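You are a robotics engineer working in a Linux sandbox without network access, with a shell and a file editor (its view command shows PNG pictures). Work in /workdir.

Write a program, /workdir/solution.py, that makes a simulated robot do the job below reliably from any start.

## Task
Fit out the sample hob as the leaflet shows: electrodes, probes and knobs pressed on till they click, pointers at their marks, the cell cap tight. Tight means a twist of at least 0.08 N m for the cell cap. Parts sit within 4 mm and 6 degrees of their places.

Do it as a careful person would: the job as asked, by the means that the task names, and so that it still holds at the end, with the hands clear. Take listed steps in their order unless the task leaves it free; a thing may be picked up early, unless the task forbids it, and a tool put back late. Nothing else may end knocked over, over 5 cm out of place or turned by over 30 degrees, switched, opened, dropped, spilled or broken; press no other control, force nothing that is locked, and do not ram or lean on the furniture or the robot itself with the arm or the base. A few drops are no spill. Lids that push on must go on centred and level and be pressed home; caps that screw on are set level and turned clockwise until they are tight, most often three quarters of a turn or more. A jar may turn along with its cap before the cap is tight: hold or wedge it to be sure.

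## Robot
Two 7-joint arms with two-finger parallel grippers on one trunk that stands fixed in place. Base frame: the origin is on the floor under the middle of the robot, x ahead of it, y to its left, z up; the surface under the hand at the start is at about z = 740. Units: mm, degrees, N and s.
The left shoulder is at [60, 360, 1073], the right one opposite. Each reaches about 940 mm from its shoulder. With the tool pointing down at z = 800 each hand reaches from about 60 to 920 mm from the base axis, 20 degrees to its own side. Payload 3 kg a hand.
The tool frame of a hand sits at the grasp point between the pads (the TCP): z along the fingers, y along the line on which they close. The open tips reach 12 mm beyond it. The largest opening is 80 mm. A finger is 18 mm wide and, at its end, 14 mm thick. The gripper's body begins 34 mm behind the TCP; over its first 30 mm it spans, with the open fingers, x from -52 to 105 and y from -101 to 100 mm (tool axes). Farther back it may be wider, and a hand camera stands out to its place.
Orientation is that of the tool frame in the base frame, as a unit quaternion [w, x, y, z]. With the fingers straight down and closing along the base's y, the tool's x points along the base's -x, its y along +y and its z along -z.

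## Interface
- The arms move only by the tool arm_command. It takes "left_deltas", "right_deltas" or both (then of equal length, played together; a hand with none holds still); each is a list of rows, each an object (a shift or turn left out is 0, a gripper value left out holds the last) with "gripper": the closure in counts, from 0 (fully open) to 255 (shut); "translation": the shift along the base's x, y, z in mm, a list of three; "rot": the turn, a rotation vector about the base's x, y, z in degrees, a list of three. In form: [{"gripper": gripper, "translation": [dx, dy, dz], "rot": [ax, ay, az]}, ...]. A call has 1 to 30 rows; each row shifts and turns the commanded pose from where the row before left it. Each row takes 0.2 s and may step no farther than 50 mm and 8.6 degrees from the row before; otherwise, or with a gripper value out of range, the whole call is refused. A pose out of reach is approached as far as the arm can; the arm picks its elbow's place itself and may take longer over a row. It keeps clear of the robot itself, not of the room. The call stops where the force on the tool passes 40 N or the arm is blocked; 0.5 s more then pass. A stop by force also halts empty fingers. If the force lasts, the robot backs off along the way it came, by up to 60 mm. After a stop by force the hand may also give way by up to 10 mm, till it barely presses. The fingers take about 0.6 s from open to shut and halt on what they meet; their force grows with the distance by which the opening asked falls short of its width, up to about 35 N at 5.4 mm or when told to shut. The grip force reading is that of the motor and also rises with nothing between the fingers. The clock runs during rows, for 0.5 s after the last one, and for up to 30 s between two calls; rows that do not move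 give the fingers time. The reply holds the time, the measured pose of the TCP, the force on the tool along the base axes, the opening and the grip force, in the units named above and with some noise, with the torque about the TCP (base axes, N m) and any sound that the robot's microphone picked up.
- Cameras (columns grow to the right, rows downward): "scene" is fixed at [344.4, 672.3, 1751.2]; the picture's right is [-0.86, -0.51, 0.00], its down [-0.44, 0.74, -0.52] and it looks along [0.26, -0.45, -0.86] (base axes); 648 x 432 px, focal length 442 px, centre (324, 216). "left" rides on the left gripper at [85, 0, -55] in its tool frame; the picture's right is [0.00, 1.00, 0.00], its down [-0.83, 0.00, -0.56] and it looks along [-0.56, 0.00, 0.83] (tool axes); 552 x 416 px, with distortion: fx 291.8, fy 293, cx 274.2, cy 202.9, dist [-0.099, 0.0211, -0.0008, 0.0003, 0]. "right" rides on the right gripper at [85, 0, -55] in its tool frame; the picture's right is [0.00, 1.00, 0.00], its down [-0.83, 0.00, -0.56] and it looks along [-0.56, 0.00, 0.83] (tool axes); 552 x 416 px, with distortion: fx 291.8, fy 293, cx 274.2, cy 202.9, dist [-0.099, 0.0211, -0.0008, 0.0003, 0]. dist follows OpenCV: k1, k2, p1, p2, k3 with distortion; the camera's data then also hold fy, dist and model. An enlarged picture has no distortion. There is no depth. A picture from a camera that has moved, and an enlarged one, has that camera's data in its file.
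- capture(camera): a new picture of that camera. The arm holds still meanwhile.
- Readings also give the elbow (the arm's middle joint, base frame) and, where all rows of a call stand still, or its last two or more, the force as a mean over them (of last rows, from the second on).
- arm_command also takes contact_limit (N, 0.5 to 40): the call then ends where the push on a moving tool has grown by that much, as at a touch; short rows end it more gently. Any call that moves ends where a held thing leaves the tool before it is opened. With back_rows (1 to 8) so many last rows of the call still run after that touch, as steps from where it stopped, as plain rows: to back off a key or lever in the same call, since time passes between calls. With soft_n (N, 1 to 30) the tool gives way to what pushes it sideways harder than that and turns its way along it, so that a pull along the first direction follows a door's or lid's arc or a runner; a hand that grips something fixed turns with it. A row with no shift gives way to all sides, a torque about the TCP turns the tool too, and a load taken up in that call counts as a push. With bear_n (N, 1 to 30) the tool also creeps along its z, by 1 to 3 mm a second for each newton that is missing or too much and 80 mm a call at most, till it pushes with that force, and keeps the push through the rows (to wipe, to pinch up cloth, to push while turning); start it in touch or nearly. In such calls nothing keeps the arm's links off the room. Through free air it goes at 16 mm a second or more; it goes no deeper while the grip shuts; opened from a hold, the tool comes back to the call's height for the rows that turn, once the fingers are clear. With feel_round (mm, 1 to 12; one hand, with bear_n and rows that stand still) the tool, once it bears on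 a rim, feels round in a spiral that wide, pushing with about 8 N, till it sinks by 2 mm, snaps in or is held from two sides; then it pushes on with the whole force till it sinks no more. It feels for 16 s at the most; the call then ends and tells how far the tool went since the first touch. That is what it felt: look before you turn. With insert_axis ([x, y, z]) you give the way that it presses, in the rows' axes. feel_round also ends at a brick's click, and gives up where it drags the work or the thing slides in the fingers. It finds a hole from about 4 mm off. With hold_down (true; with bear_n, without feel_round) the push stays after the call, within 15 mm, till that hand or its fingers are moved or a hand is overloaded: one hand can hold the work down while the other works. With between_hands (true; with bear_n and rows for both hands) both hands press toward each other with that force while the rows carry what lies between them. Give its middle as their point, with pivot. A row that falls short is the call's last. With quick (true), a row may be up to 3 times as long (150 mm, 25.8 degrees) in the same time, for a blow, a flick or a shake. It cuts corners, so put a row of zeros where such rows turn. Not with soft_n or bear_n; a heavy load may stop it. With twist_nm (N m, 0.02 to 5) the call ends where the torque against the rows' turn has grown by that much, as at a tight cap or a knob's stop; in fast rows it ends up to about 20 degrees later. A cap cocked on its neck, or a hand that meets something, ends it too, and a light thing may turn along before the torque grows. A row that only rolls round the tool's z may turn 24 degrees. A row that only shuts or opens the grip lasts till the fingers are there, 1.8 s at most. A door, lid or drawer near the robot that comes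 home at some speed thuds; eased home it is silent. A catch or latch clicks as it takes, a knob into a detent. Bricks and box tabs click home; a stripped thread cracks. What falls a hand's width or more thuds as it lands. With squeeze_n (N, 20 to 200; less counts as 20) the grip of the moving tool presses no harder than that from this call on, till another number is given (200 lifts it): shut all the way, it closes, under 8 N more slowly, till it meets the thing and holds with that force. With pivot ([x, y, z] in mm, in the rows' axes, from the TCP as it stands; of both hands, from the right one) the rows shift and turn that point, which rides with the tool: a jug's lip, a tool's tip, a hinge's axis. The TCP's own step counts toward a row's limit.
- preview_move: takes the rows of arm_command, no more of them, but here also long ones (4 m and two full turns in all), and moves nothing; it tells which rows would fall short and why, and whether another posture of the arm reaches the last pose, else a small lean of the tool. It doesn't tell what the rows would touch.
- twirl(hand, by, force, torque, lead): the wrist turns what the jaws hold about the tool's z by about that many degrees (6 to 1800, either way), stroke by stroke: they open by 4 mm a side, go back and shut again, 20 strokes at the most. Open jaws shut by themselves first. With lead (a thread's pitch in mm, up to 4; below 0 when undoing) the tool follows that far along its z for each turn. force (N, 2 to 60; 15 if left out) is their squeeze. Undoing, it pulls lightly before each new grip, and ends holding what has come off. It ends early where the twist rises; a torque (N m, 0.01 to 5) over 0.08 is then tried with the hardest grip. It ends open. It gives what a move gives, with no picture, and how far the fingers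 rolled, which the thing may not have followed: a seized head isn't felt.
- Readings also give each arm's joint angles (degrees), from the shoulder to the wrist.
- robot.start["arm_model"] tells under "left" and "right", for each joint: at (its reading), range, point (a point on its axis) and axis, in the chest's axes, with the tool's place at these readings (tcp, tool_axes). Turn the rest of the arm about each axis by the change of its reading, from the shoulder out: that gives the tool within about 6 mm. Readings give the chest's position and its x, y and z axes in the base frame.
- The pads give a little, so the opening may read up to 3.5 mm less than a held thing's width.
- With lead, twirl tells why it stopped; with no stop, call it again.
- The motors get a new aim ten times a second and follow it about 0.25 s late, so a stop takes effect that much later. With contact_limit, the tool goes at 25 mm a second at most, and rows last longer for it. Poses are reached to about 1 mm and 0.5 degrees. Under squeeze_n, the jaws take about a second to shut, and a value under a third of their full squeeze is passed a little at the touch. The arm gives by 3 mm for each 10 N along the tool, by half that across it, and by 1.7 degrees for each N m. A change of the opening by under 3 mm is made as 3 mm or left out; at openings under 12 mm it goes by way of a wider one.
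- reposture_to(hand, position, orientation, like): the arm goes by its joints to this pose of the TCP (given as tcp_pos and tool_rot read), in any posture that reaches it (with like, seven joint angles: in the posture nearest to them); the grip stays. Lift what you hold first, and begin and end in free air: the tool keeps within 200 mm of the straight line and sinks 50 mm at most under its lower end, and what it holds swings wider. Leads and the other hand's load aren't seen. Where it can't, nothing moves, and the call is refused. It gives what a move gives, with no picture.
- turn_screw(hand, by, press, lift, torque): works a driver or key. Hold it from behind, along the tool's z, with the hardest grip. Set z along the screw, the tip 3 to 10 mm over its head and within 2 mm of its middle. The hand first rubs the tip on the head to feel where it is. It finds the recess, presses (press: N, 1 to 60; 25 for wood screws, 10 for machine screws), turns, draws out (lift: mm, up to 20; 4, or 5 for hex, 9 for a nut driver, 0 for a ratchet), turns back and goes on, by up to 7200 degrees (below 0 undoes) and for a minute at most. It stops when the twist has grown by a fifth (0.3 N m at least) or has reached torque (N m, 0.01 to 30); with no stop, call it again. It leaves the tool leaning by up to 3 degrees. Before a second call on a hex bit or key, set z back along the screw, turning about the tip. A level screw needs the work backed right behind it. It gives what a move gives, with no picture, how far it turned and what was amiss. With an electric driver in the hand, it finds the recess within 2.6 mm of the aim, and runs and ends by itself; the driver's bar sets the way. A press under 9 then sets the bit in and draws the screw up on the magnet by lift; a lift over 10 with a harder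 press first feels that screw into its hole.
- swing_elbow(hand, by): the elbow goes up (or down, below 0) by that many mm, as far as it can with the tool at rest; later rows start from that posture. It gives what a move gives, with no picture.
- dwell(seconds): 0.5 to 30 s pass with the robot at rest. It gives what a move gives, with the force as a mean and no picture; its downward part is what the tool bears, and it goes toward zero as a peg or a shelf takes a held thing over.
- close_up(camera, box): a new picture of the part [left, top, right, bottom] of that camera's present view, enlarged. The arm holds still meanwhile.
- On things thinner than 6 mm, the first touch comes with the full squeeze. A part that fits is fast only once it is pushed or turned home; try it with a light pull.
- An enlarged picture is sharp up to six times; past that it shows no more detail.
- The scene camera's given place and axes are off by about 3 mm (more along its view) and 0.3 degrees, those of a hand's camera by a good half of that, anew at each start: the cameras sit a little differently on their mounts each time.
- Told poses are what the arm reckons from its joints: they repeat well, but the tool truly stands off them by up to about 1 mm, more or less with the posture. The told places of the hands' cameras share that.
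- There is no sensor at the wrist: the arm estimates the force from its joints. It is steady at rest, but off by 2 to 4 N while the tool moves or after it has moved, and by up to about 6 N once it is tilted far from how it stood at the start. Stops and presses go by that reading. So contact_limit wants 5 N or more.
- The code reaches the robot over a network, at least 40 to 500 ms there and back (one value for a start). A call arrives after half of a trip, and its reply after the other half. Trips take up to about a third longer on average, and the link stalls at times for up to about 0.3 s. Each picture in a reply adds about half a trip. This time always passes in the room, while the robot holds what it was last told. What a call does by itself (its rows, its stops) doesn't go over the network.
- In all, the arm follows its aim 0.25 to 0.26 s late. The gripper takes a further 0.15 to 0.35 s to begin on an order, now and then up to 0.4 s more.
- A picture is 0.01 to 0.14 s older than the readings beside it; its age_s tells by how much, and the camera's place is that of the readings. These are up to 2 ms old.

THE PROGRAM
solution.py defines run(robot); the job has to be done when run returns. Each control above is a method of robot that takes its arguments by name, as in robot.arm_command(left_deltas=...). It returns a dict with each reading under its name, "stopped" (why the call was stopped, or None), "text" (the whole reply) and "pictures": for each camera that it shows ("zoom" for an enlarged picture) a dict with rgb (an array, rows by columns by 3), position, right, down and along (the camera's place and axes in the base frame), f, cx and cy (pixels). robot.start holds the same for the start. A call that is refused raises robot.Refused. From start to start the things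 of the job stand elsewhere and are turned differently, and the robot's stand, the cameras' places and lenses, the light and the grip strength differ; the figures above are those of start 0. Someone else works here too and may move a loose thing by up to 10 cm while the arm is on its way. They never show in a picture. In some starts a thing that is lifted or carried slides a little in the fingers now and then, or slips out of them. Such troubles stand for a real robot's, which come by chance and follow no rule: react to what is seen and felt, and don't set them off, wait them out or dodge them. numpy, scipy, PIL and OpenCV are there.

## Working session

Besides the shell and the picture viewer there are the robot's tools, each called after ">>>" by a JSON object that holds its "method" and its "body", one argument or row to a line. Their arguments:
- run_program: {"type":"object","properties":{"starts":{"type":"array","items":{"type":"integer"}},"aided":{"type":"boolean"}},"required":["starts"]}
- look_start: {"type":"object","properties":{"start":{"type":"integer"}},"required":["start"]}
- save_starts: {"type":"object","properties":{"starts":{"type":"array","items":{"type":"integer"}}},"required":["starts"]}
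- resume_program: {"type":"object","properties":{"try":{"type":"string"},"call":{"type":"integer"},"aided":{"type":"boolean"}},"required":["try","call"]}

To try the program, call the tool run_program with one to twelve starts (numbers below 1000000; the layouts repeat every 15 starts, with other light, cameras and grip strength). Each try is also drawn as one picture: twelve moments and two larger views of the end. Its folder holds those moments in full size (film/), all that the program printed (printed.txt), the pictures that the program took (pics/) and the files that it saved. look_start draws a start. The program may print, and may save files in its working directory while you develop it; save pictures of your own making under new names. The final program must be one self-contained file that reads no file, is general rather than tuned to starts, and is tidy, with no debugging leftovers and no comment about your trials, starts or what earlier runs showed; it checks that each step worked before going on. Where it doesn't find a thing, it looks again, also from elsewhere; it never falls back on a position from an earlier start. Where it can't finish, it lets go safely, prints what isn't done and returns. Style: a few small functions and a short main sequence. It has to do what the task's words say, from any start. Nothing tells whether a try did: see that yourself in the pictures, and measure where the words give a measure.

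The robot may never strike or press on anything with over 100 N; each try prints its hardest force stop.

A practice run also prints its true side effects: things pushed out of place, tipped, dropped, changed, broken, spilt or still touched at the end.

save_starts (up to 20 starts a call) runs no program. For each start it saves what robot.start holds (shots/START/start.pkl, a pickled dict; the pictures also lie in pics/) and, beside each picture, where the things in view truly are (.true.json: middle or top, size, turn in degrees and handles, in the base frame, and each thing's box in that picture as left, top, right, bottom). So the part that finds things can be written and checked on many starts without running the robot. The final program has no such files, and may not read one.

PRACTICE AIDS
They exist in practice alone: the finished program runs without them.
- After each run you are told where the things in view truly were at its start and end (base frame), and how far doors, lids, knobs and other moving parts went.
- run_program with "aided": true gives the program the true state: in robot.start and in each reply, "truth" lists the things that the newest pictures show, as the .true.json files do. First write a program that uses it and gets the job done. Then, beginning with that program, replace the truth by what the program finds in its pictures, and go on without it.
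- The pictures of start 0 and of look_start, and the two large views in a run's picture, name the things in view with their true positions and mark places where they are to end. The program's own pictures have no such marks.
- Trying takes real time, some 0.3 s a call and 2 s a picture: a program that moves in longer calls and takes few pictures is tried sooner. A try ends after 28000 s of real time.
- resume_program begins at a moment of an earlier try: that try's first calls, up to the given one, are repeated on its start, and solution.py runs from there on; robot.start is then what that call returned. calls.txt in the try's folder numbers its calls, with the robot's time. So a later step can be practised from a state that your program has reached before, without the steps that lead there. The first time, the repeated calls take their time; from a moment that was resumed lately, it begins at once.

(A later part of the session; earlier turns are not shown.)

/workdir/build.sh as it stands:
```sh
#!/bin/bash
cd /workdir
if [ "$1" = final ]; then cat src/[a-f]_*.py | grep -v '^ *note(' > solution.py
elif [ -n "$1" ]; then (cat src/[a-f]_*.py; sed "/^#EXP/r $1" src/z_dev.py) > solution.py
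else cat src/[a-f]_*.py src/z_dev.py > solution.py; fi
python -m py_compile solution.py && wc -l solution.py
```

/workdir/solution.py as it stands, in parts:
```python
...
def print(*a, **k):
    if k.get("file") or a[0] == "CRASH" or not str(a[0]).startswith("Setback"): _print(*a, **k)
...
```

```bash
cd /workdir && cat src/e_find.py
```

```text
# ------------------------------------------------------------------ finding things

def overview(bench, arm, x, y, height=470):
    """A picture straight down on (x, y) from high above; after a setback, from a bit elsewhere."""
    call_up(bench, arm)
    aside = polar(25 if bench.setbacks else 0, 75 * bench.setbacks)
    pose = camera_pose(aside + (x, y, TABLE), height, 0, 34, 180)
    pose[3] = arm.unwound(pose)[3]
    pose[3] += np.clip(arm.wrist_turn(pose), -145, 145) - arm.wrist_turn(pose)
    return look_from(bench, arm, pose)


def find_hob(view):
    """The hob, from the dark floors of its two burners."""
    turn = np.arange(0, 360, 20)
    pattern = polar(29, turn), np.vstack([polar(48, turn), polar(60, turn)])
    places = grid(np.arange(500, 1000, 4), np.arange(-350, 550, 4), [TABLE + HOB_HEIGHT + 4])
    scores = match_colour(view, "dark", pattern, places)
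    first, _ = peak(scores, places, 12)
    second, score = peak(scores * (abs(np.linalg.norm(places - first, axis=1) - 244) < 15), places, 12)
    if score < .4:
        raise Setback("can't see the hob")
    yaw = wrap(bearing(first - second) + 90, 180)
    return Block((first + second) / 2 - polar(35, yaw, 4), yaw, (125, 215))


def find_rack(view, hob):
    """The rack, a light strip on the mat."""
    places = grid(np.arange(500, 1000, 4), np.arange(-350, 550, 4), [TABLE + 4])
    places = places[~hob.covers(places, 15)]
    strip = grid([-15, 15], span(120, 20), [0])
    sides, ends = grid([-26, 26], span(120, 20), [0]), grid(span(14, 2), [-130, 130], [0])
    found = []
    for yaw in hob.yaw + span(20, 2.5):
        turned = [points @ spun(yaw).T for points in (strip, np.vstack([sides, ends]))]
        found.append((*peak(match_colour(view, "light", turned, places), places, 15), yaw))
    scores = np.array([score for _, score, _ in found])
    if scores.max() < .6:
        raise Setback("can't see the rack")
    yaw = peak(scores, np.array([[yaw] for *_, yaw in found]), 8)[0][0]
    return Block(found[scores.argmax()][0], yaw, (20, 125))


def search(bench, part, view, within):
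    """Looks in an overview for a part that stands upright on the table, that near to its place."""
    shape = part.shape
    places = grid(np.arange(500, 1000, 4), np.arange(-620, 820, 4), [bench.table])
    places = places[np.linalg.norm((places - view.eye)[:, :2], axis=1) < 420]
    places = places[~bench.hob.covers(places, .6 * shape.radius)]
    for other in set(bench.parts()) - {part}:
        if other.shape is shape or not other.lost:
            apart = shape.radius + other.shape.radius - 8
            places = places[np.linalg.norm(places - other.place, axis=1) > apart]
    scores = match_colour(view, shape.colour, colour_pattern(shape), places)
    place, score = peak(scores * (np.linalg.norm(places - part.place, axis=1) < within), places, 12)
    if score > (.6 if shape is SUPPORT else .77):
        part.place, part.axes, part.lost = place, spun(part.seat_yaw), False
        with suppress(Setback):
            part.axes = marked_axes(view, shape, place)


def look_round(bench, part):
    """Looks whether the loose parts round a lost one still stand where they stood."""
    view = overview(bench, part.arm, *np.clip(part.place[:2] - [30, 0], (620, -290), (790, 490)))
    for other in bench.parts():
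        if not other.lost and other.slot is None and other.place[2] < bench.table + 5:
            search(bench, other, view, 130)


def sightings(bench, part):
    """Places where a lost part may lie: where it was, then what overviews from all round suggest."""
    shape, arm, tried = part.shape, part.arm, [part.middle]
    yield tried[0]
    nearest = np.clip(part.place[:2] - [30, 0], (600, -330), (790, 530))
    for x, y in [nearest, *product((620, 790), 100 + arm.sign * np.array([180, 420, -60]))]:
        view, found = overview(bench, arm, x, y, 380), []
        for thing in bench.things:
            if thing is not part:
                view.blot(view.clear, thing.outline(1), .3)
        tint = cv2.dilate(view.colour(list(shape.stripes)[-1]), np.ones((25, 25)))
        for corner in grid(np.arange(max(520, x - 210), x + 210, 60), np.arange(y - 270, y + 270, 60)):
            spots = bench.floor(corner + grid(np.arange(0, 60, 3), np.arange(0, 60, 3)))
            if shape.bore > 10 or view.sample(tint, spots).any():
                found.append(best_of(match_pose([view], shape, spots, 22.5, 2), 1)[0])
        for _, *pose in best_of(found, 4):
            middle = Thing(shape, *pose).middle
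            if not near(middle, tried):
                tried.append(middle)
                yield middle


def vantage(arm, point, distance, tilt, spin):
    """A pose within reach from which the hand's camera sees point."""
    heading = bearing(point - arm.shoulder)
    pose = camera_pose(point, distance, heading, tilt, -arm.sign * spin)
    while arm.stretch(pose) > FULL_STRETCH:
        pose = shifted(pose, polar(-10, heading))
    return pose


def examine(bench, part, middle):
    """Looks at a place from two sides, and fits the part there in whatever way it may lie."""
    shape, arm = part.shape, part.arm
    spot, reach = bench.floor(middle[None])[0], max(shape.radius, shape.height / 2) + 28
    points = spot + [0, 0, 15] + reach * np.vstack([np.eye(3)[:2], -np.eye(3)[:2]])
    views = [look_from(bench, arm, vantage(arm, points.mean(0), 170 + reach, tilt, spin), points)
             for tilt, spin in ((25, 180), (15, 90))]
    fits = []
    for _ in range(3):
        fits.append(fit := fit_anyhow(views, part, spot))
        middle = Thing(shape, fit.place, fit.axes).middle
        if fit.quality < .2 or near(middle, [spot], 7):
            break
        spot = bench.floor(middle[None])[0]
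    return max(fits, key=lambda fit: fit.quality), views[0]


def fit_anyhow(views, part, spot):
    """The best fit of a part at or above a spot, among those that show its colours."""
    shape, spots = part.shape, spot + grid(span(12.5, 2.5), span(12.5, 2.5), np.arange(0, 37, 4))
    guesses = groupby(match_pose(views, shape, spots, 15, 1.5), lambda guess: round(tilt_of(guess[2])))
    guesses = [guess[1:] for _, alike in guesses for guess in best_of(alike, 3)]
    if near(part.middle, [spot]):
        guesses.append((part.place, part.axes))
    stripes = stripes_in(views, shape)

    def refined(place, axes):
        fit = fit_shape(views, shape, [place] * 2, axes, (3, 3, 3, 8, .01), 3)
        shown = [view.sample(image, fit.place + points @ fit.axes.T) for view, image, points in stripes]
        fit.quality *= np.concatenate(shown).reshape(len(views), -1).max(0).mean() > .7
        return fit

    best = max((refined(*guess) for guess in guesses), key=lambda fit: fit.quality)
    if shape.tall:
        flipped = refined(best.place + shape.height * best.axes[:, 2], best.axes @ leaning(180, 0))
        note("FLIP", tilt_of(best.axes), best.quality, best.support, flipped.quality, flipped.support)
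        best = max(best, flipped, key=lambda fit: fit.quality * fit.support)
    return best


def track_down(bench, part):
    """Finds a lost part, and how it lies.  The poorer the best fit, the longer it looks on."""
    shape = part.shape
    own = [place for place in (part.seat.place, part.slot) if place is not None]
    sockets = [rod.seat for rod in bench.parts(PROBE, ELECTRODE)]
    lookalikes = [thing.place for thing in bench.things + sockets
                  if thing is not part and not near(thing.place, own) and
                  thing.shape.radius > shape.radius / 2 and thing.shape.bore < shape.radius]
    found, least = [], .44 if shape.small else .38
    for count, middle in enumerate(sightings(bench, part)):
        fit, view = examine(bench, part, middle)
        note("EXAM", part, middle, fit.place, tilt_of(fit.axes), fit.quality)
        if fit.quality > least and not near(Thing(shape, fit.place, fit.axes).middle, lookalikes):
            found = best_of(found + [(fit.quality, fit, view)], 1)
        if found and found[0][0] > least * (1.33 - count / 50):
            break
    if not found:
        raise Missing(f"can't find the {part}")
    _, fit, view = found[0]
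    part.place, part.axes, part.lost = fit.place, fit.axes, True
    floor, tilt = bench.floor(fit.place[None])[0], tilt_of(fit.axes)
    if part.slot is not None and np.linalg.norm(part.slot - fit.place) < 9 and tilt < 12:
        part.place, part.axes, part.lost = part.slot, np.eye(3), False
    elif abs(floor[2] - fit.place[2]) < 3 and tilt < 5 and not near(fit.place, own[:1]):
        part.place, part.axes, part.lost = floor, np.eye(3), False
    if tilt_of(part.axes) < 55:
        part.axes = marked_axes(view, shape, part.place, part.axes)


def measure(view, shape, guess, reach):
    """Fits a shape that stands upright at the height of guess and within reach of it."""
    step = max(.6, reach / 8)
    places = guess + grid(span(reach, step), span(reach, step), [0])
    place, _ = peak(match_edges(view, shape, places, .6 * step), places, 2.5 * step)
    return fit_shape([view], shape, [place], np.eye(3), (3, 3, 0, 0, .01), 1 + step)


def calibrate(bench, arm, burner, fittings):
    """Measures the hob's height by touch, and the burner and the camera's mount from three
    sides; then the fittings in the front row from two."""
    hob, heading = bench.hob, bearing(burner.place - arm.shoulder)
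    call_up(bench, arm)
    views = []
    for spin, tilt in ((180, 22), (90, 20), (0, 15)):
        pose = camera_pose(burner.place + [0, 0, 12], 190, heading, tilt, -arm.sign * spin)
        views.append(look_from(bench, arm, pose, burner.outline(14)))
    spot = pose_at(hob.point(-35, 122 * arm.sign, TIP), heading)
    travel(bench, arm, raised(spot, 15), opening=30)
    if not arm.go(raised(spot, -12), step=3, contact_limit=6):
        raise Setback("didn't feel the hob's top")
    hob.middle[2] = burner.place[2] = arm.pose[2] - TIP
    guesses = [measure(view, BURNER, burner.place, 12).place for view in views]
    fit = fit_shape(views, BURNER, guesses, np.eye(3), (5, 5, 0, 0, 0, 1.5, 1.5, 2, .15, .15, .15))
    if fit.quality < .45:
        raise Setback("can't measure the burner")
    burner.place, arm.mount = fit.place, fit.mount
    middle = np.mean([fitting.place for fitting in fittings], 0)
    points = np.vstack([fitting.outline(20) for fitting in fittings])
    pair = [look_from(bench, arm, camera_pose(middle, 190, 0, 0, spin), points) for spin in (0, 180)]
    for fitting in fittings:
        fits = [measure(view, fitting.shape, np.r_[fitting.place[:2], hob.middle[2]], 8) for view in pair]
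        places = [fit.place for fit in fits if fit.quality > .4]
        if not places:
            raise Setback(f"can't measure the {fitting.shape.name}")
        fitting.place = np.mean(places, 0)
    return views[0]


def copper_first(view, places):
    """The indices of places, those that show the most copper first."""
    around = np.vstack([polar(4.3, np.arange(0, 360, 30), z) for z in (0, -4)])
    return np.argsort(-view.sample(view.colour("copper"), places[:, None] + around).mean(1))


def list_burner_parts(hob, arm, burner, shaft):
    """The parts of one side that start on the table, with their seats."""
    def part(shape, fixture, height, yaw=0):
        return Part(shape, hob.point(-60, 380 * arm.sign), arm=arm, fixture=fixture,
                    offset=[0, 0, height], seat_yaw=hob.yaw + yaw, lost=True)

    pan, crown = part(PAN, burner, 0), part(CROWN, burner, 5)
    return [pan, crown, part(CENTRE_CAP, burner, 22), part(RING, crown, 19), part(SUPPORT, pan, 0, 45),
            part(SEAL, shaft, 0), part(KNOB, shaft, 7)]


def survey(bench):
    """Finds the hob, its fittings and all the parts."""
    left, right = arms = bench.arms
    bench.hob, bench.things = None, []
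    wide = {right: overview(bench, right, 660, -290), left: overview(bench, left, 660, 490)}
    middle = overview(bench, left, 660, 100)
    hob = find_hob(middle)
    rack = find_rack(middle, hob)
    bench.hob, bench.rack = hob, rack
    neck = Thing(NECK, hob.point(-90, 0))
    cell = Part(CELL, rack.point(0, 0), arm=left, fixture=neck, offset=[0, 0, -26], slot=rack.point(0, 0))
    loose = [Part(CELL_CAP, hob.point(160, 240), arm=left, fixture=neck, offset=CAP_LOOSE, lost=True)]
    bench.things += [neck, cell, Thing(CELL_HOLDER, cell.slot)]
    bench.things += [Thing(ROD_HOLDER, rack.point(0, y)) for y in (-95, -50, 50, 95)]
    fittings = {}
    for arm in arms:
        burner = Thing(BURNER, hob.point(35, 122 * arm.sign))
        shaft = Thing(SHAFT, hob.point(-90, 75 * arm.sign))
        fittings[arm] = burner, [shaft, neck] if arm is left else [shaft]
        slots = np.array([rack.point(0, y * arm.sign, 2) for y in (50, 95)])
        slots = slots[copper_first(middle, slots + [0, 0, 34])]
        bench.things += [burner, shaft] + [Part(shape, slot, arm=arm, fixture=burner, slot=slot)
                                           for shape, slot in zip((PROBE, ELECTRODE), slots)]
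        loose += list_burner_parts(hob, arm, burner, shaft)
    for part in loose:
        for view in (wide[part.arm], middle):
            if part.lost:
                search(bench, part, view, 350)
        bench.things.append(part)
    for arm in reversed(arms):
        view = calibrate(bench, arm, *fittings[arm])
        offsets = polar(np.array([-21.5, 21.5]), hob.yaw, 2)
        offsets = offsets[copper_first(view, fittings[arm][0].place + offsets + [0, 0, 9])]
        for rod, offset in zip([rod for rod in bench.parts(PROBE, ELECTRODE) if rod.arm is arm], offsets):
            rod.offset = offset
    for part in loose:
        if part.lost:
            track_down(bench, part)
```

```bash
cd /workdir && cat src/f_job.py
```

```text
# ------------------------------------------------------------------ handling a part

def locate(part, view):
    """Measures a part that stands upright near its known place."""
    shape, guesses, least, part.lost = part.shape, [part.place], .35, True
    if not shape.slender:
        places = part.place + grid(span(20, 2), span(20, 2), [0])
        place, score = peak(match_colour(view, shape.colour, colour_pattern(shape), places), places, 10)
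        guesses, least = guesses + [place], least if score > .5 else .55
    fit = max((measure(view, shape, guess, 7) for guess in guesses), key=lambda fit: fit.quality)
    note("LOC", part, fit.place - part.place, fit.quality)
    if fit.quality < least:
        raise Setback(f"the {part} isn't where it was")
    if part.slot is not None and np.linalg.norm(fit.place - part.slot) < 10:
        part.slot = fit.place
    part.place, part.axes, part.lost = fit.place, marked_axes(view, shape, fit.place), False


def backed_off(pose):
    return shifted(pose, -75 * axes_of(pose)[:, 2])


def approach(bench, part, goal):
    """Takes the open hand to a part and measures it.  Returns the plan for gripping it."""
    arm = part.arm
    call_up(bench, arm)
    plan = Plan() if part.lost else plan_grip(bench, part, goal)
    if plan.pose is None:
        track_down(bench, part)
        plan = plan_grip(bench, part, goal)
    for _ in range(3):
        if part.lost or plan.pose is None:
            break
        before, pose = part.place, backed_off(plan.pose)
        if bench.hob.hides(part, pose) or bench.setbacks > 1:
            pose = vantage(arm, part.middle, 160 + part.shape.radius, 30, 90 if bench.setbacks == 3 else 180)
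        locate(part, look_from(bench, arm, pose, part.outline(16)))
        plan = plan_grip(bench, part, goal)
        if np.linalg.norm(part.place - before) < 10:
            break
    return plan


def pick_up(bench, arm, part, plan):
    hold, pose = HOLDS[part.shape], plan.pose
    if pose is None:
        raise Setback(f"no room or reach for gripping the {part}")
    note("PLAN", part, part.place, plan.cost, pose, plan.opening, arm.side)
    lift = part.outline()[:, 2].max() + 8 - arm.points(pose, plan.opening)[:, 2].min()
    descend(bench, arm, pose, lift, opening=plan.opening)
    upright, part.lost = tilt_of(part.axes) < 55, True
    if arm.pose[2] > pose[2] + 2.5:
        raise Setback(f"the fingers met something above the {part}")
    arm.grip(hold.squeeze)
    if not arm.holds(hold.width if upright else None):
        raise Setback(f"the fingers didn't close on the {part}")
    arm.load, arm.clicked = Load(arm, part, arm.pose), False
    arm.load.square_up()
    if upright and not bench.hob.hides(part, arm.pose):
        measure_load(arm)
    arm.rise(20, 10)


def fetch(bench, part, goal):
    """Picks a part up for taking it to goal.  One that has fallen over is first stood up."""
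    for _ in range(5):
        plan = approach(bench, part, goal)
        if plan.pose is not None or not part.shape.small:
            return pick_up(bench, part.arm, part, plan)
        arm = bench.other(part.arm)
        if not part.shape.slender or (plan := plan_rescue(bench, arm, part)).cost > 12:
            arm, plan = part.arm, plan_rescue(bench, part.arm, part)
        call_up(bench, arm)
        pick_up(bench, arm, part, plan)
        stand_aside(bench, arm)
    raise Setback(f"can't stand the {part} up")


def measure_load(arm):
    """Measures how the part has slid and swung between the pads; slender ones go by touch."""
    arm.load.square_up()
    pose, held = arm.pose, arm.load.at(arm.pose)
    shape, tool = held.shape, axes_of(pose)
    if shape.slender:
        return
    view, soft = arm.look(held.outline(12)), shape is SEAL
    squash = tool @ np.diag([1.018, .955, 1] if soft else [1, 1, 1]) @ tool.T
    pads, slides, guesses = pose[:3] + 8 * tool[:, 2], grid(span(8, 1), [0], range(-7, 13)) @ tool.T, []
    for swing in span(24, 2 if shape.radius > 40 else 4):
        turn = rotation(swing * tool[:, 1])
        places, axes = pads + turn @ (held.place - pads) + slides, squash @ turn @ held.axes
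        scores = match_edges(view, shape, places, .7, axes)
        scores *= 1 - np.hypot(np.linalg.norm(slides, axis=1) / 50, swing / 150)
        guesses.append((scores.max(), places[scores.argmax()], axes))
    _, place, axes = best_of(guesses, 1)[0]
    fit = fit_shape([view], shape, [place], axes, (1.5, 1.5, 1.5, 2, .02 if soft else .01), 2)
    fit.axes = Rotation.from_matrix(np.linalg.solve(squash, fit.axes)).as_matrix()
    # Blur and squash make a thing look a little bigger, and so nearer, than it is.
    sight = (view.eye - fit.place) / np.linalg.norm(view.eye - fit.place)
    fit.place -= sight * np.clip((fit.place - held.place) @ sight, *((-3, 3) if soft else (0, 1)))
    note("HELD", arm.load.part, (fit.place - held.place) @ tool, Rotation.from_matrix(fit.axes @ held.axes.T).as_rotvec(True) @ tool, fit.quality, "open", arm.opening, arm.reading("gripper_force"))
    if fit.quality > .45:
        if shape is KNOB:
            with suppress(Setback):
                fit.axes = marked_axes(view, shape, fit.place, fit.axes)
        arm.load.set(fit, pose)


def lower_into(arm, pose, entry, drop):
    """Lowers the load to pose, slowly past the mouth of its seat.  Returns whether it went in."""
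    shape = arm.load.part.shape
    arm.go(raised(pose, entry + 6), step=10)
    beyond = 10 if shape.slender else min(2, HOLDS[shape].low - 1)
    arm.lower(raised(pose, entry + 2), raised(pose, entry - 6), raised(pose, -beyond), step=(2, 1.5, 3))
    note("DOWN", arm.load.part, arm.pose[2] - pose[2], "entry", entry, arm.pose - pose, arm.reading("wrist_force"))
    if HOLDS[shape].snug and arm.pose[2] > pose[2] + drop and not arm.feel_in():
        return False
    return arm.clicked or arm.pose[2] < pose[2] + drop


def press_home(arm, force):
    """Presses straight down on the part in the hand till it clicks.  Returns whether it did."""
    for extra in (0, 3, 6):
        with suppress(Setback):
            arm.go(raised(arm.pose, -30), step=1, contact_limit=force + extra)
        note("PRESS", arm.pose, arm.reading("wrist_force"), arm.clicked)
        if not arm.carries():
            raise Setback(f"the {arm.load.part} left the fingers")
        if arm.clicked or arm.load.part.shape.slender and not arm.feel_in():
            break
    return arm.clicked


def set_down(bench, arm, goal, drop, click=0):
    """Lowers the part in the hand to within drop of goal and, with click, presses it home.
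    Tries around goal where it doesn't go in."""
    load, relief = arm.load, bench.relief(arm.load.part)
    for offset in [np.zeros(3)] * 2 + list(polar(1.3, np.array([0, 180, 90, 270]))):
        plan = plan_release(load, goal, goal.shape.turns(5), relief, arm.pose)
        if plan.pose is None:
            break
        entry, axes = max(10, -headroom(bench, arm, plan.pose, 1)), load.at(plan.pose).axes
        travel(bench, arm, raised(plan.pose, entry + 14), rest=2)
        measure_load(arm)
        pose = load.pose_for(goal.place + axes_of(plan.pose) @ offset * [1, 1, 0], axes)
        free = pose_cost(arm, raised(pose, 4), arm.opening, relief) < np.inf
        if free and lower_into(arm, pose, entry, drop) and (not click or press_home(arm, click)):
            return
    raise Setback(f"the {load.part} doesn't go in")


def let_go(arm, goal):
    part, hold = arm.load.part, HOLDS[goal.shape]
    opening = max(arm.opening, hold.width) + hold.release
    arm.load, part.place, part.axes, part.lost = None, goal.place, goal.axes, tilt_of(goal.axes) > 12
    with suppress(Setback):
        arm.grip(opening)
    if arm.opening < opening - 2:
        arm.rise(1, 1)
        arm.grip(opening)
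    arm.rise(30)


def check_seat(bench, part):
    """Looks whether a part sits in its seat; where that is in doubt, from two more sides."""
    shape, seat, arm = part.shape, part.seat, part.arm
    view = look_from(bench, arm, backed_off(raised(arm.pose, -30)), seat.outline(10))
    level = measure(view, shape, seat.place, 3)
    fit = fit_shape([view], shape, [level.place], np.eye(3), (2, 2, 2, 2, .01))
    note("SEAT", part, level.place - seat.place, level.quality, fit.place - seat.place, tilt_of(fit.axes), fit.quality, 0)
    with suppress(Setback):
        part.place, part.axes = fit.place, marked_axes(view, shape, fit.place, fit.axes)
        if fit.quality > .48 and part.sits(2 if shape.small else 3.5):
            part.place, part.axes = level.place, seat.axes
            return
    part.place, part.axes, part.lost = seat.place, seat.axes, True
    track_down(bench, part)
    if not part.sits():
        raise Setback(f"the {part} doesn't sit right")


def stand_aside(bench, arm):
    """Puts the part in the hand back in the rack, or on a free patch: as upright as the hand
    can turn it; a slender one that can't be stood is laid with its top towards the other arm."""
    load, part = arm.load, arm.load.part
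    for slot in bench.slots_for(part):
        try:
            set_down(bench, arm, Thing(part.shape, slot), 4)
            part.slot = slot
            return let_go(arm, Thing(part.shape, slot))
        except Setback:
            if not arm.carries():
                raise
    place, relief, axes = bench.spare_place(part), bench.relief(part), load.at(arm.pose).axes
    ways = [(tilt, range(0, 360, 15)) for tilt in range(0, 181, 5)]
    if part.shape.slender:
        turns = bearing(bench.other(part.arm).shoulder - place) - bearing(axes[:, 2]) + span(16, 8)
        ways = ways[:part.shape is CELL] + [(90, turns)] + ways[18::-1]
    heading = bearing(axes[:, 2] if tilt_of(axes) < 165 else -arm.pose[4:])
    for tilt, turns in ways:
        goal = Thing(part.shape, place, leaning(tilt - tilt_of(axes), heading) @ axes)
        goal.place = 2 * place - [*goal.middle[:2], goal.outline()[:, 2].min()]
        plan = plan_release(load, goal, turns, relief, arm.pose)
        if plan.cost < 70:
            note("ASIDE", part, place, tilt_of(axes), "->", tilt, plan.cost, plan.pose)
            goal = load.at(plan.pose)
            descend(bench, arm, raised(plan.pose, -2), 22, step=3)
            return let_go(arm, goal)
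    raise Setback(f"no room for standing the {part} aside")


def free_hand(bench, arm):
    """After a setback, stands the part in the hand aside, or notes where it fell, and lifts the hand."""
    with suppress(Setback):
        arm.play([{}] * 3)
    with suppress(Setback):
        if arm.carries():
            arm.rise(15)
            return stand_aside(bench, arm)
    with suppress(Setback):
        if arm.carries():
            arm.lower(raised(arm.pose, bench.table - arm.load.at(arm.pose).place[2]), step=5)
    if arm.load:
        part, held, arm.load = arm.load.part, arm.load.at(arm.pose), None
        part.place, part.axes, part.lost = bench.floor(held.place[None])[0], np.eye(3), True
        note("FELL", part, held.place)
    with suppress(Setback):
        arm.grip(min(80, arm.opening + 12))
    with suppress(Setback):
        arm.rise(45 if arm.pose[2] < 950 else 15)


# ------------------------------------------------------------------ the job

def make_room(bench, part):
    """Where a part is hemmed in, stands the neighbour aside that is most in the way."""
    cost = 0 if part.lost else plan_grip(bench, part, part.seat).cost
    neighbours = [other for other in bench.parts() if other is not part and other.slot is None and
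                  not other.seated and near(other.place, [part.place], 70 + other.shape.radius)]
    if cost > 40 and neighbours:
        costs = [plan_grip(bench, part, part.seat, [other]).cost for other in neighbours]
        note("ROOM", part, cost, [str(other) for other in neighbours], costs)
        if min(costs) < cost - 20:
            other = neighbours[np.argmin(costs)]
            fetch(bench, other, other)
            stand_aside(bench, other.arm)


def fit_part(bench, part):
    if part.lost:
        look_round(bench, part)
    make_room(bench, part)
    fetch(bench, part, part.seat)
    set_down(bench, part.arm, part.seat, HOLDS[part.shape].drop, HOLDS[part.shape].click)
    let_go(part.arm, part.seat)
    if not part.shape.slender:
        check_seat(bench, part)


def push_strokes(bench, cap, cell, way, length):
    """The two ends of the handiest stroke in which the foot of the held cell pushes the cap."""
    arm, relief = cell.arm, bench.relief(cap, cell)
    strokes = [[pose_at(cap.place + way * along + [2, 0, z], heading, tilt, 180, arm.load.place)
                for along in (-28, length - 23)]
               for z, heading, tilt in product((8, 11), (10, 0, -10), range(12, 40, 2))]
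    costs = [sum(pose_cost(arm, pose, 14, relief) for pose in stroke) for stroke in strokes]
    note("PUSH", cap.place, min(costs), strokes[np.argmin(costs)][0])
    if np.isinf(min(costs)):
        raise Setback("can't get behind the cell cap")
    return strokes[np.argmin(costs)]


def push_into_reach(bench, cap, cell):
    """Where the hand can't get at the cap behind the hob, pushes it out along the hob's
    back with the foot of the cell, and stands the cell back in the rack."""
    arm, goal = cell.arm, bench.hob.point(163, 360, -HOB_HEIGHT)

    def awkward():
        x, y, _ = (cap.place - goal) @ spun(bench.hob.yaw)
        return x > -50 and y < -12

    if cap.lost:
        track_down(bench, cap)
    if not awkward():
        return
    fetch(bench, cell, Thing(CELL, cell.slot))
    travel(bench, arm, pose_at(cap.place + [0, -20, 75], 0, 28, 180, arm.load.place), rest=2)
    for _ in range(12):
        locate(cap, arm.look(cap.outline(20)))
        if not awkward():
            break
        way = (goal - cap.place) * [1, 1, 0]
        way, length = way / np.linalg.norm(way), min(32, np.linalg.norm(way))
        start, end = push_strokes(bench, cap, cell, way, length)
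        if arm.pose[2] > start[2] + 20:
            travel(bench, arm, raised(start, 35))
            arm.go(start, step=10, contact_limit=10)
        else:
            arm.go(start, step=10, rest=1)
        arm.go(end, shifted(end, -6 * way), step=6, rest=2)
        cap.place = cap.place + way * length
    arm.rise(60)
    stand_aside(bench, arm)


def screw_on(bench, cap):
    """Sets the cap on its thread, and turns it till it is tight and has sunk by that thread."""
    cap.offset = CAP_LOOSE
    if cap.lost:
        track_down(bench, cap)
    sunk = near(cap.place, [cap.seat.place], 5) and cap.place[2] < cap.seat.place[2] - 1.5
    if not (sunk or cap.sits()):
        fit_part(bench, cap)
    arm, pose, cap.lost = cap.arm, pose_at(cap.place + [0, 0, 14 + TIP]), True
    descend(bench, arm, pose, 25, opening=48)
    arm.grip(0)
    arm.reply = arm.ask("twirl", hand=arm.side, by=1440, force=20, torque=.15, lead=2)
    note("TWIRL", arm.pose, arm.reply["stopped"])
    if "torque asked" not in (arm.reply["stopped"] or ""):
        raise Setback("the cell cap isn't tight yet")
    arm.rise(30)
    cap.offset = CAP_TIGHT
    check_seat(bench, cap)


def persist(bench, job, *parts):
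    """Does a job, starting over after each setback."""
    bench.setbacks = 0
    while bench.setbacks < 6:
        try:
            return job(bench, *parts)
        except (Setback, ValueError) as trouble:
            print(f"Setback: {trouble}.")
            note("SETBACK", *parts, trouble)
            for arm in bench.arms:
                free_hand(bench, arm)
            for part in parts:
                part.lost |= bench.setbacks > 0
            bench.setbacks += 3 if isinstance(trouble, Missing) else 1
    raise Setback("too many setbacks")


def run(robot):
    bench = Bench([Arm(robot, "left"), Arm(robot, "right")])
    with suppress(Setback):
        persist(bench, survey)
        persist(bench, push_into_reach, *bench.parts(CELL_CAP), *bench.parts(CELL))
        for shapes in LEAFLET:
            parts = bench.parts(*shapes)
            for part in sorted(parts, key=lambda part: (part.arm.pose[2] > 970, part.arm.side)):
                persist(bench, screw_on if part.shape is CELL_CAP else fit_part, part)
                part.seated = True
    for arm in bench.arms:
        with suppress(Setback):
            park(bench, arm)
    undone = [str(part) for part in bench.parts() if not part.seated] if bench.hob else ["everything"]
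    print("Not done: " + ", ".join(undone) + "." if undone else "The hob is fitted out.")
```

```bash
cd /workdir && ./build.sh final && grep -n "note(" solution.py; awk 'length>110{print FILENAME": "FNR": "length}' solution.py; python -m pyflakes solution.py 2>&1 | head; grep -n "#" solution.py; grep -n -E "open\(|pickle|import |truth" solution.py
```

```text
1553 solution.py
python3.13: No module named pyflakes
27:# ------------------------------------------------------------------ geometry
105:# ------------------------------------------------------------------ the hob and its parts
183:# ------------------------------------------------------------------ vision
432:# ------------------------------------------------------------------ the arms
601:# ------------------------------------------------------------------ the bench
775:# ------------------------------------------------------------------ planning
946:# ------------------------------------------------------------------ finding things
1209:# ------------------------------------------------------------------ handling a part
1304:    # Blur and squash make a thing look a little bigger, and so nearer, than it is.
1433:# ------------------------------------------------------------------ the job
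7:from contextlib import suppress
8:from dataclasses import KW_ONLY, dataclass, field
9:from functools import cached_property
10:from itertools import groupby, product
12:import cv2
13:import numpy as np
14:from scipy.ndimage import map_coordinates, uniform_filter1d
15:from scipy.optimize import least_squares
16:from scipy.spatial.transform import Rotation
```

```bash
cd /workdir && cat > lint.py <<'E'
import ast,sys,re
src=open('solution.py').read(); t=ast.parse(src)
for f in ast.walk(t):
    if isinstance(f,ast.FunctionDef):
        st={n.id for n in ast.walk(f) if isinstance(n,ast.Name) and isinstance(n.ctx,ast.Store)}|{a.arg for a in f.args.args}
        ld={n.id for n in ast.walk(f) if isinstance(n,ast.Name) and isinstance(n.ctx,ast.Load)}
        u=st-ld-{'_','self'}
        if u: print(f.name,u)
names=[n.name for n in ast.walk(t) if isinstance(n,(ast.FunctionDef,ast.ClassDef))]+[x.id for n in t.body if isinstance(n,ast.Assign) for tt in n.targets for x in ast.walk(tt) if isinstance(x,ast.Name)]
for n in names:
    if len(re.findall(r'\b'+n+r'\b',src))<2: print('unused',n)
print(sorted(((f.end_lineno-f.lineno+1,f.name) for f in ast.walk(t) if isinstance(f,ast.FunctionDef)),reverse=True)[:10])
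E
python lint.py
```

```text
unused run
unused __post_init__
unused __str__
[(38, 'survey'), (31, 'push_into_reach'), (30, 'fit_shape'), (29, 'calibrate'), (27, 'stand_aside'), (27, 'measure_load'), (26, 'track_down'), (20, 'visible_rims'), (20, 'sightings'), (20, 'go')]
```

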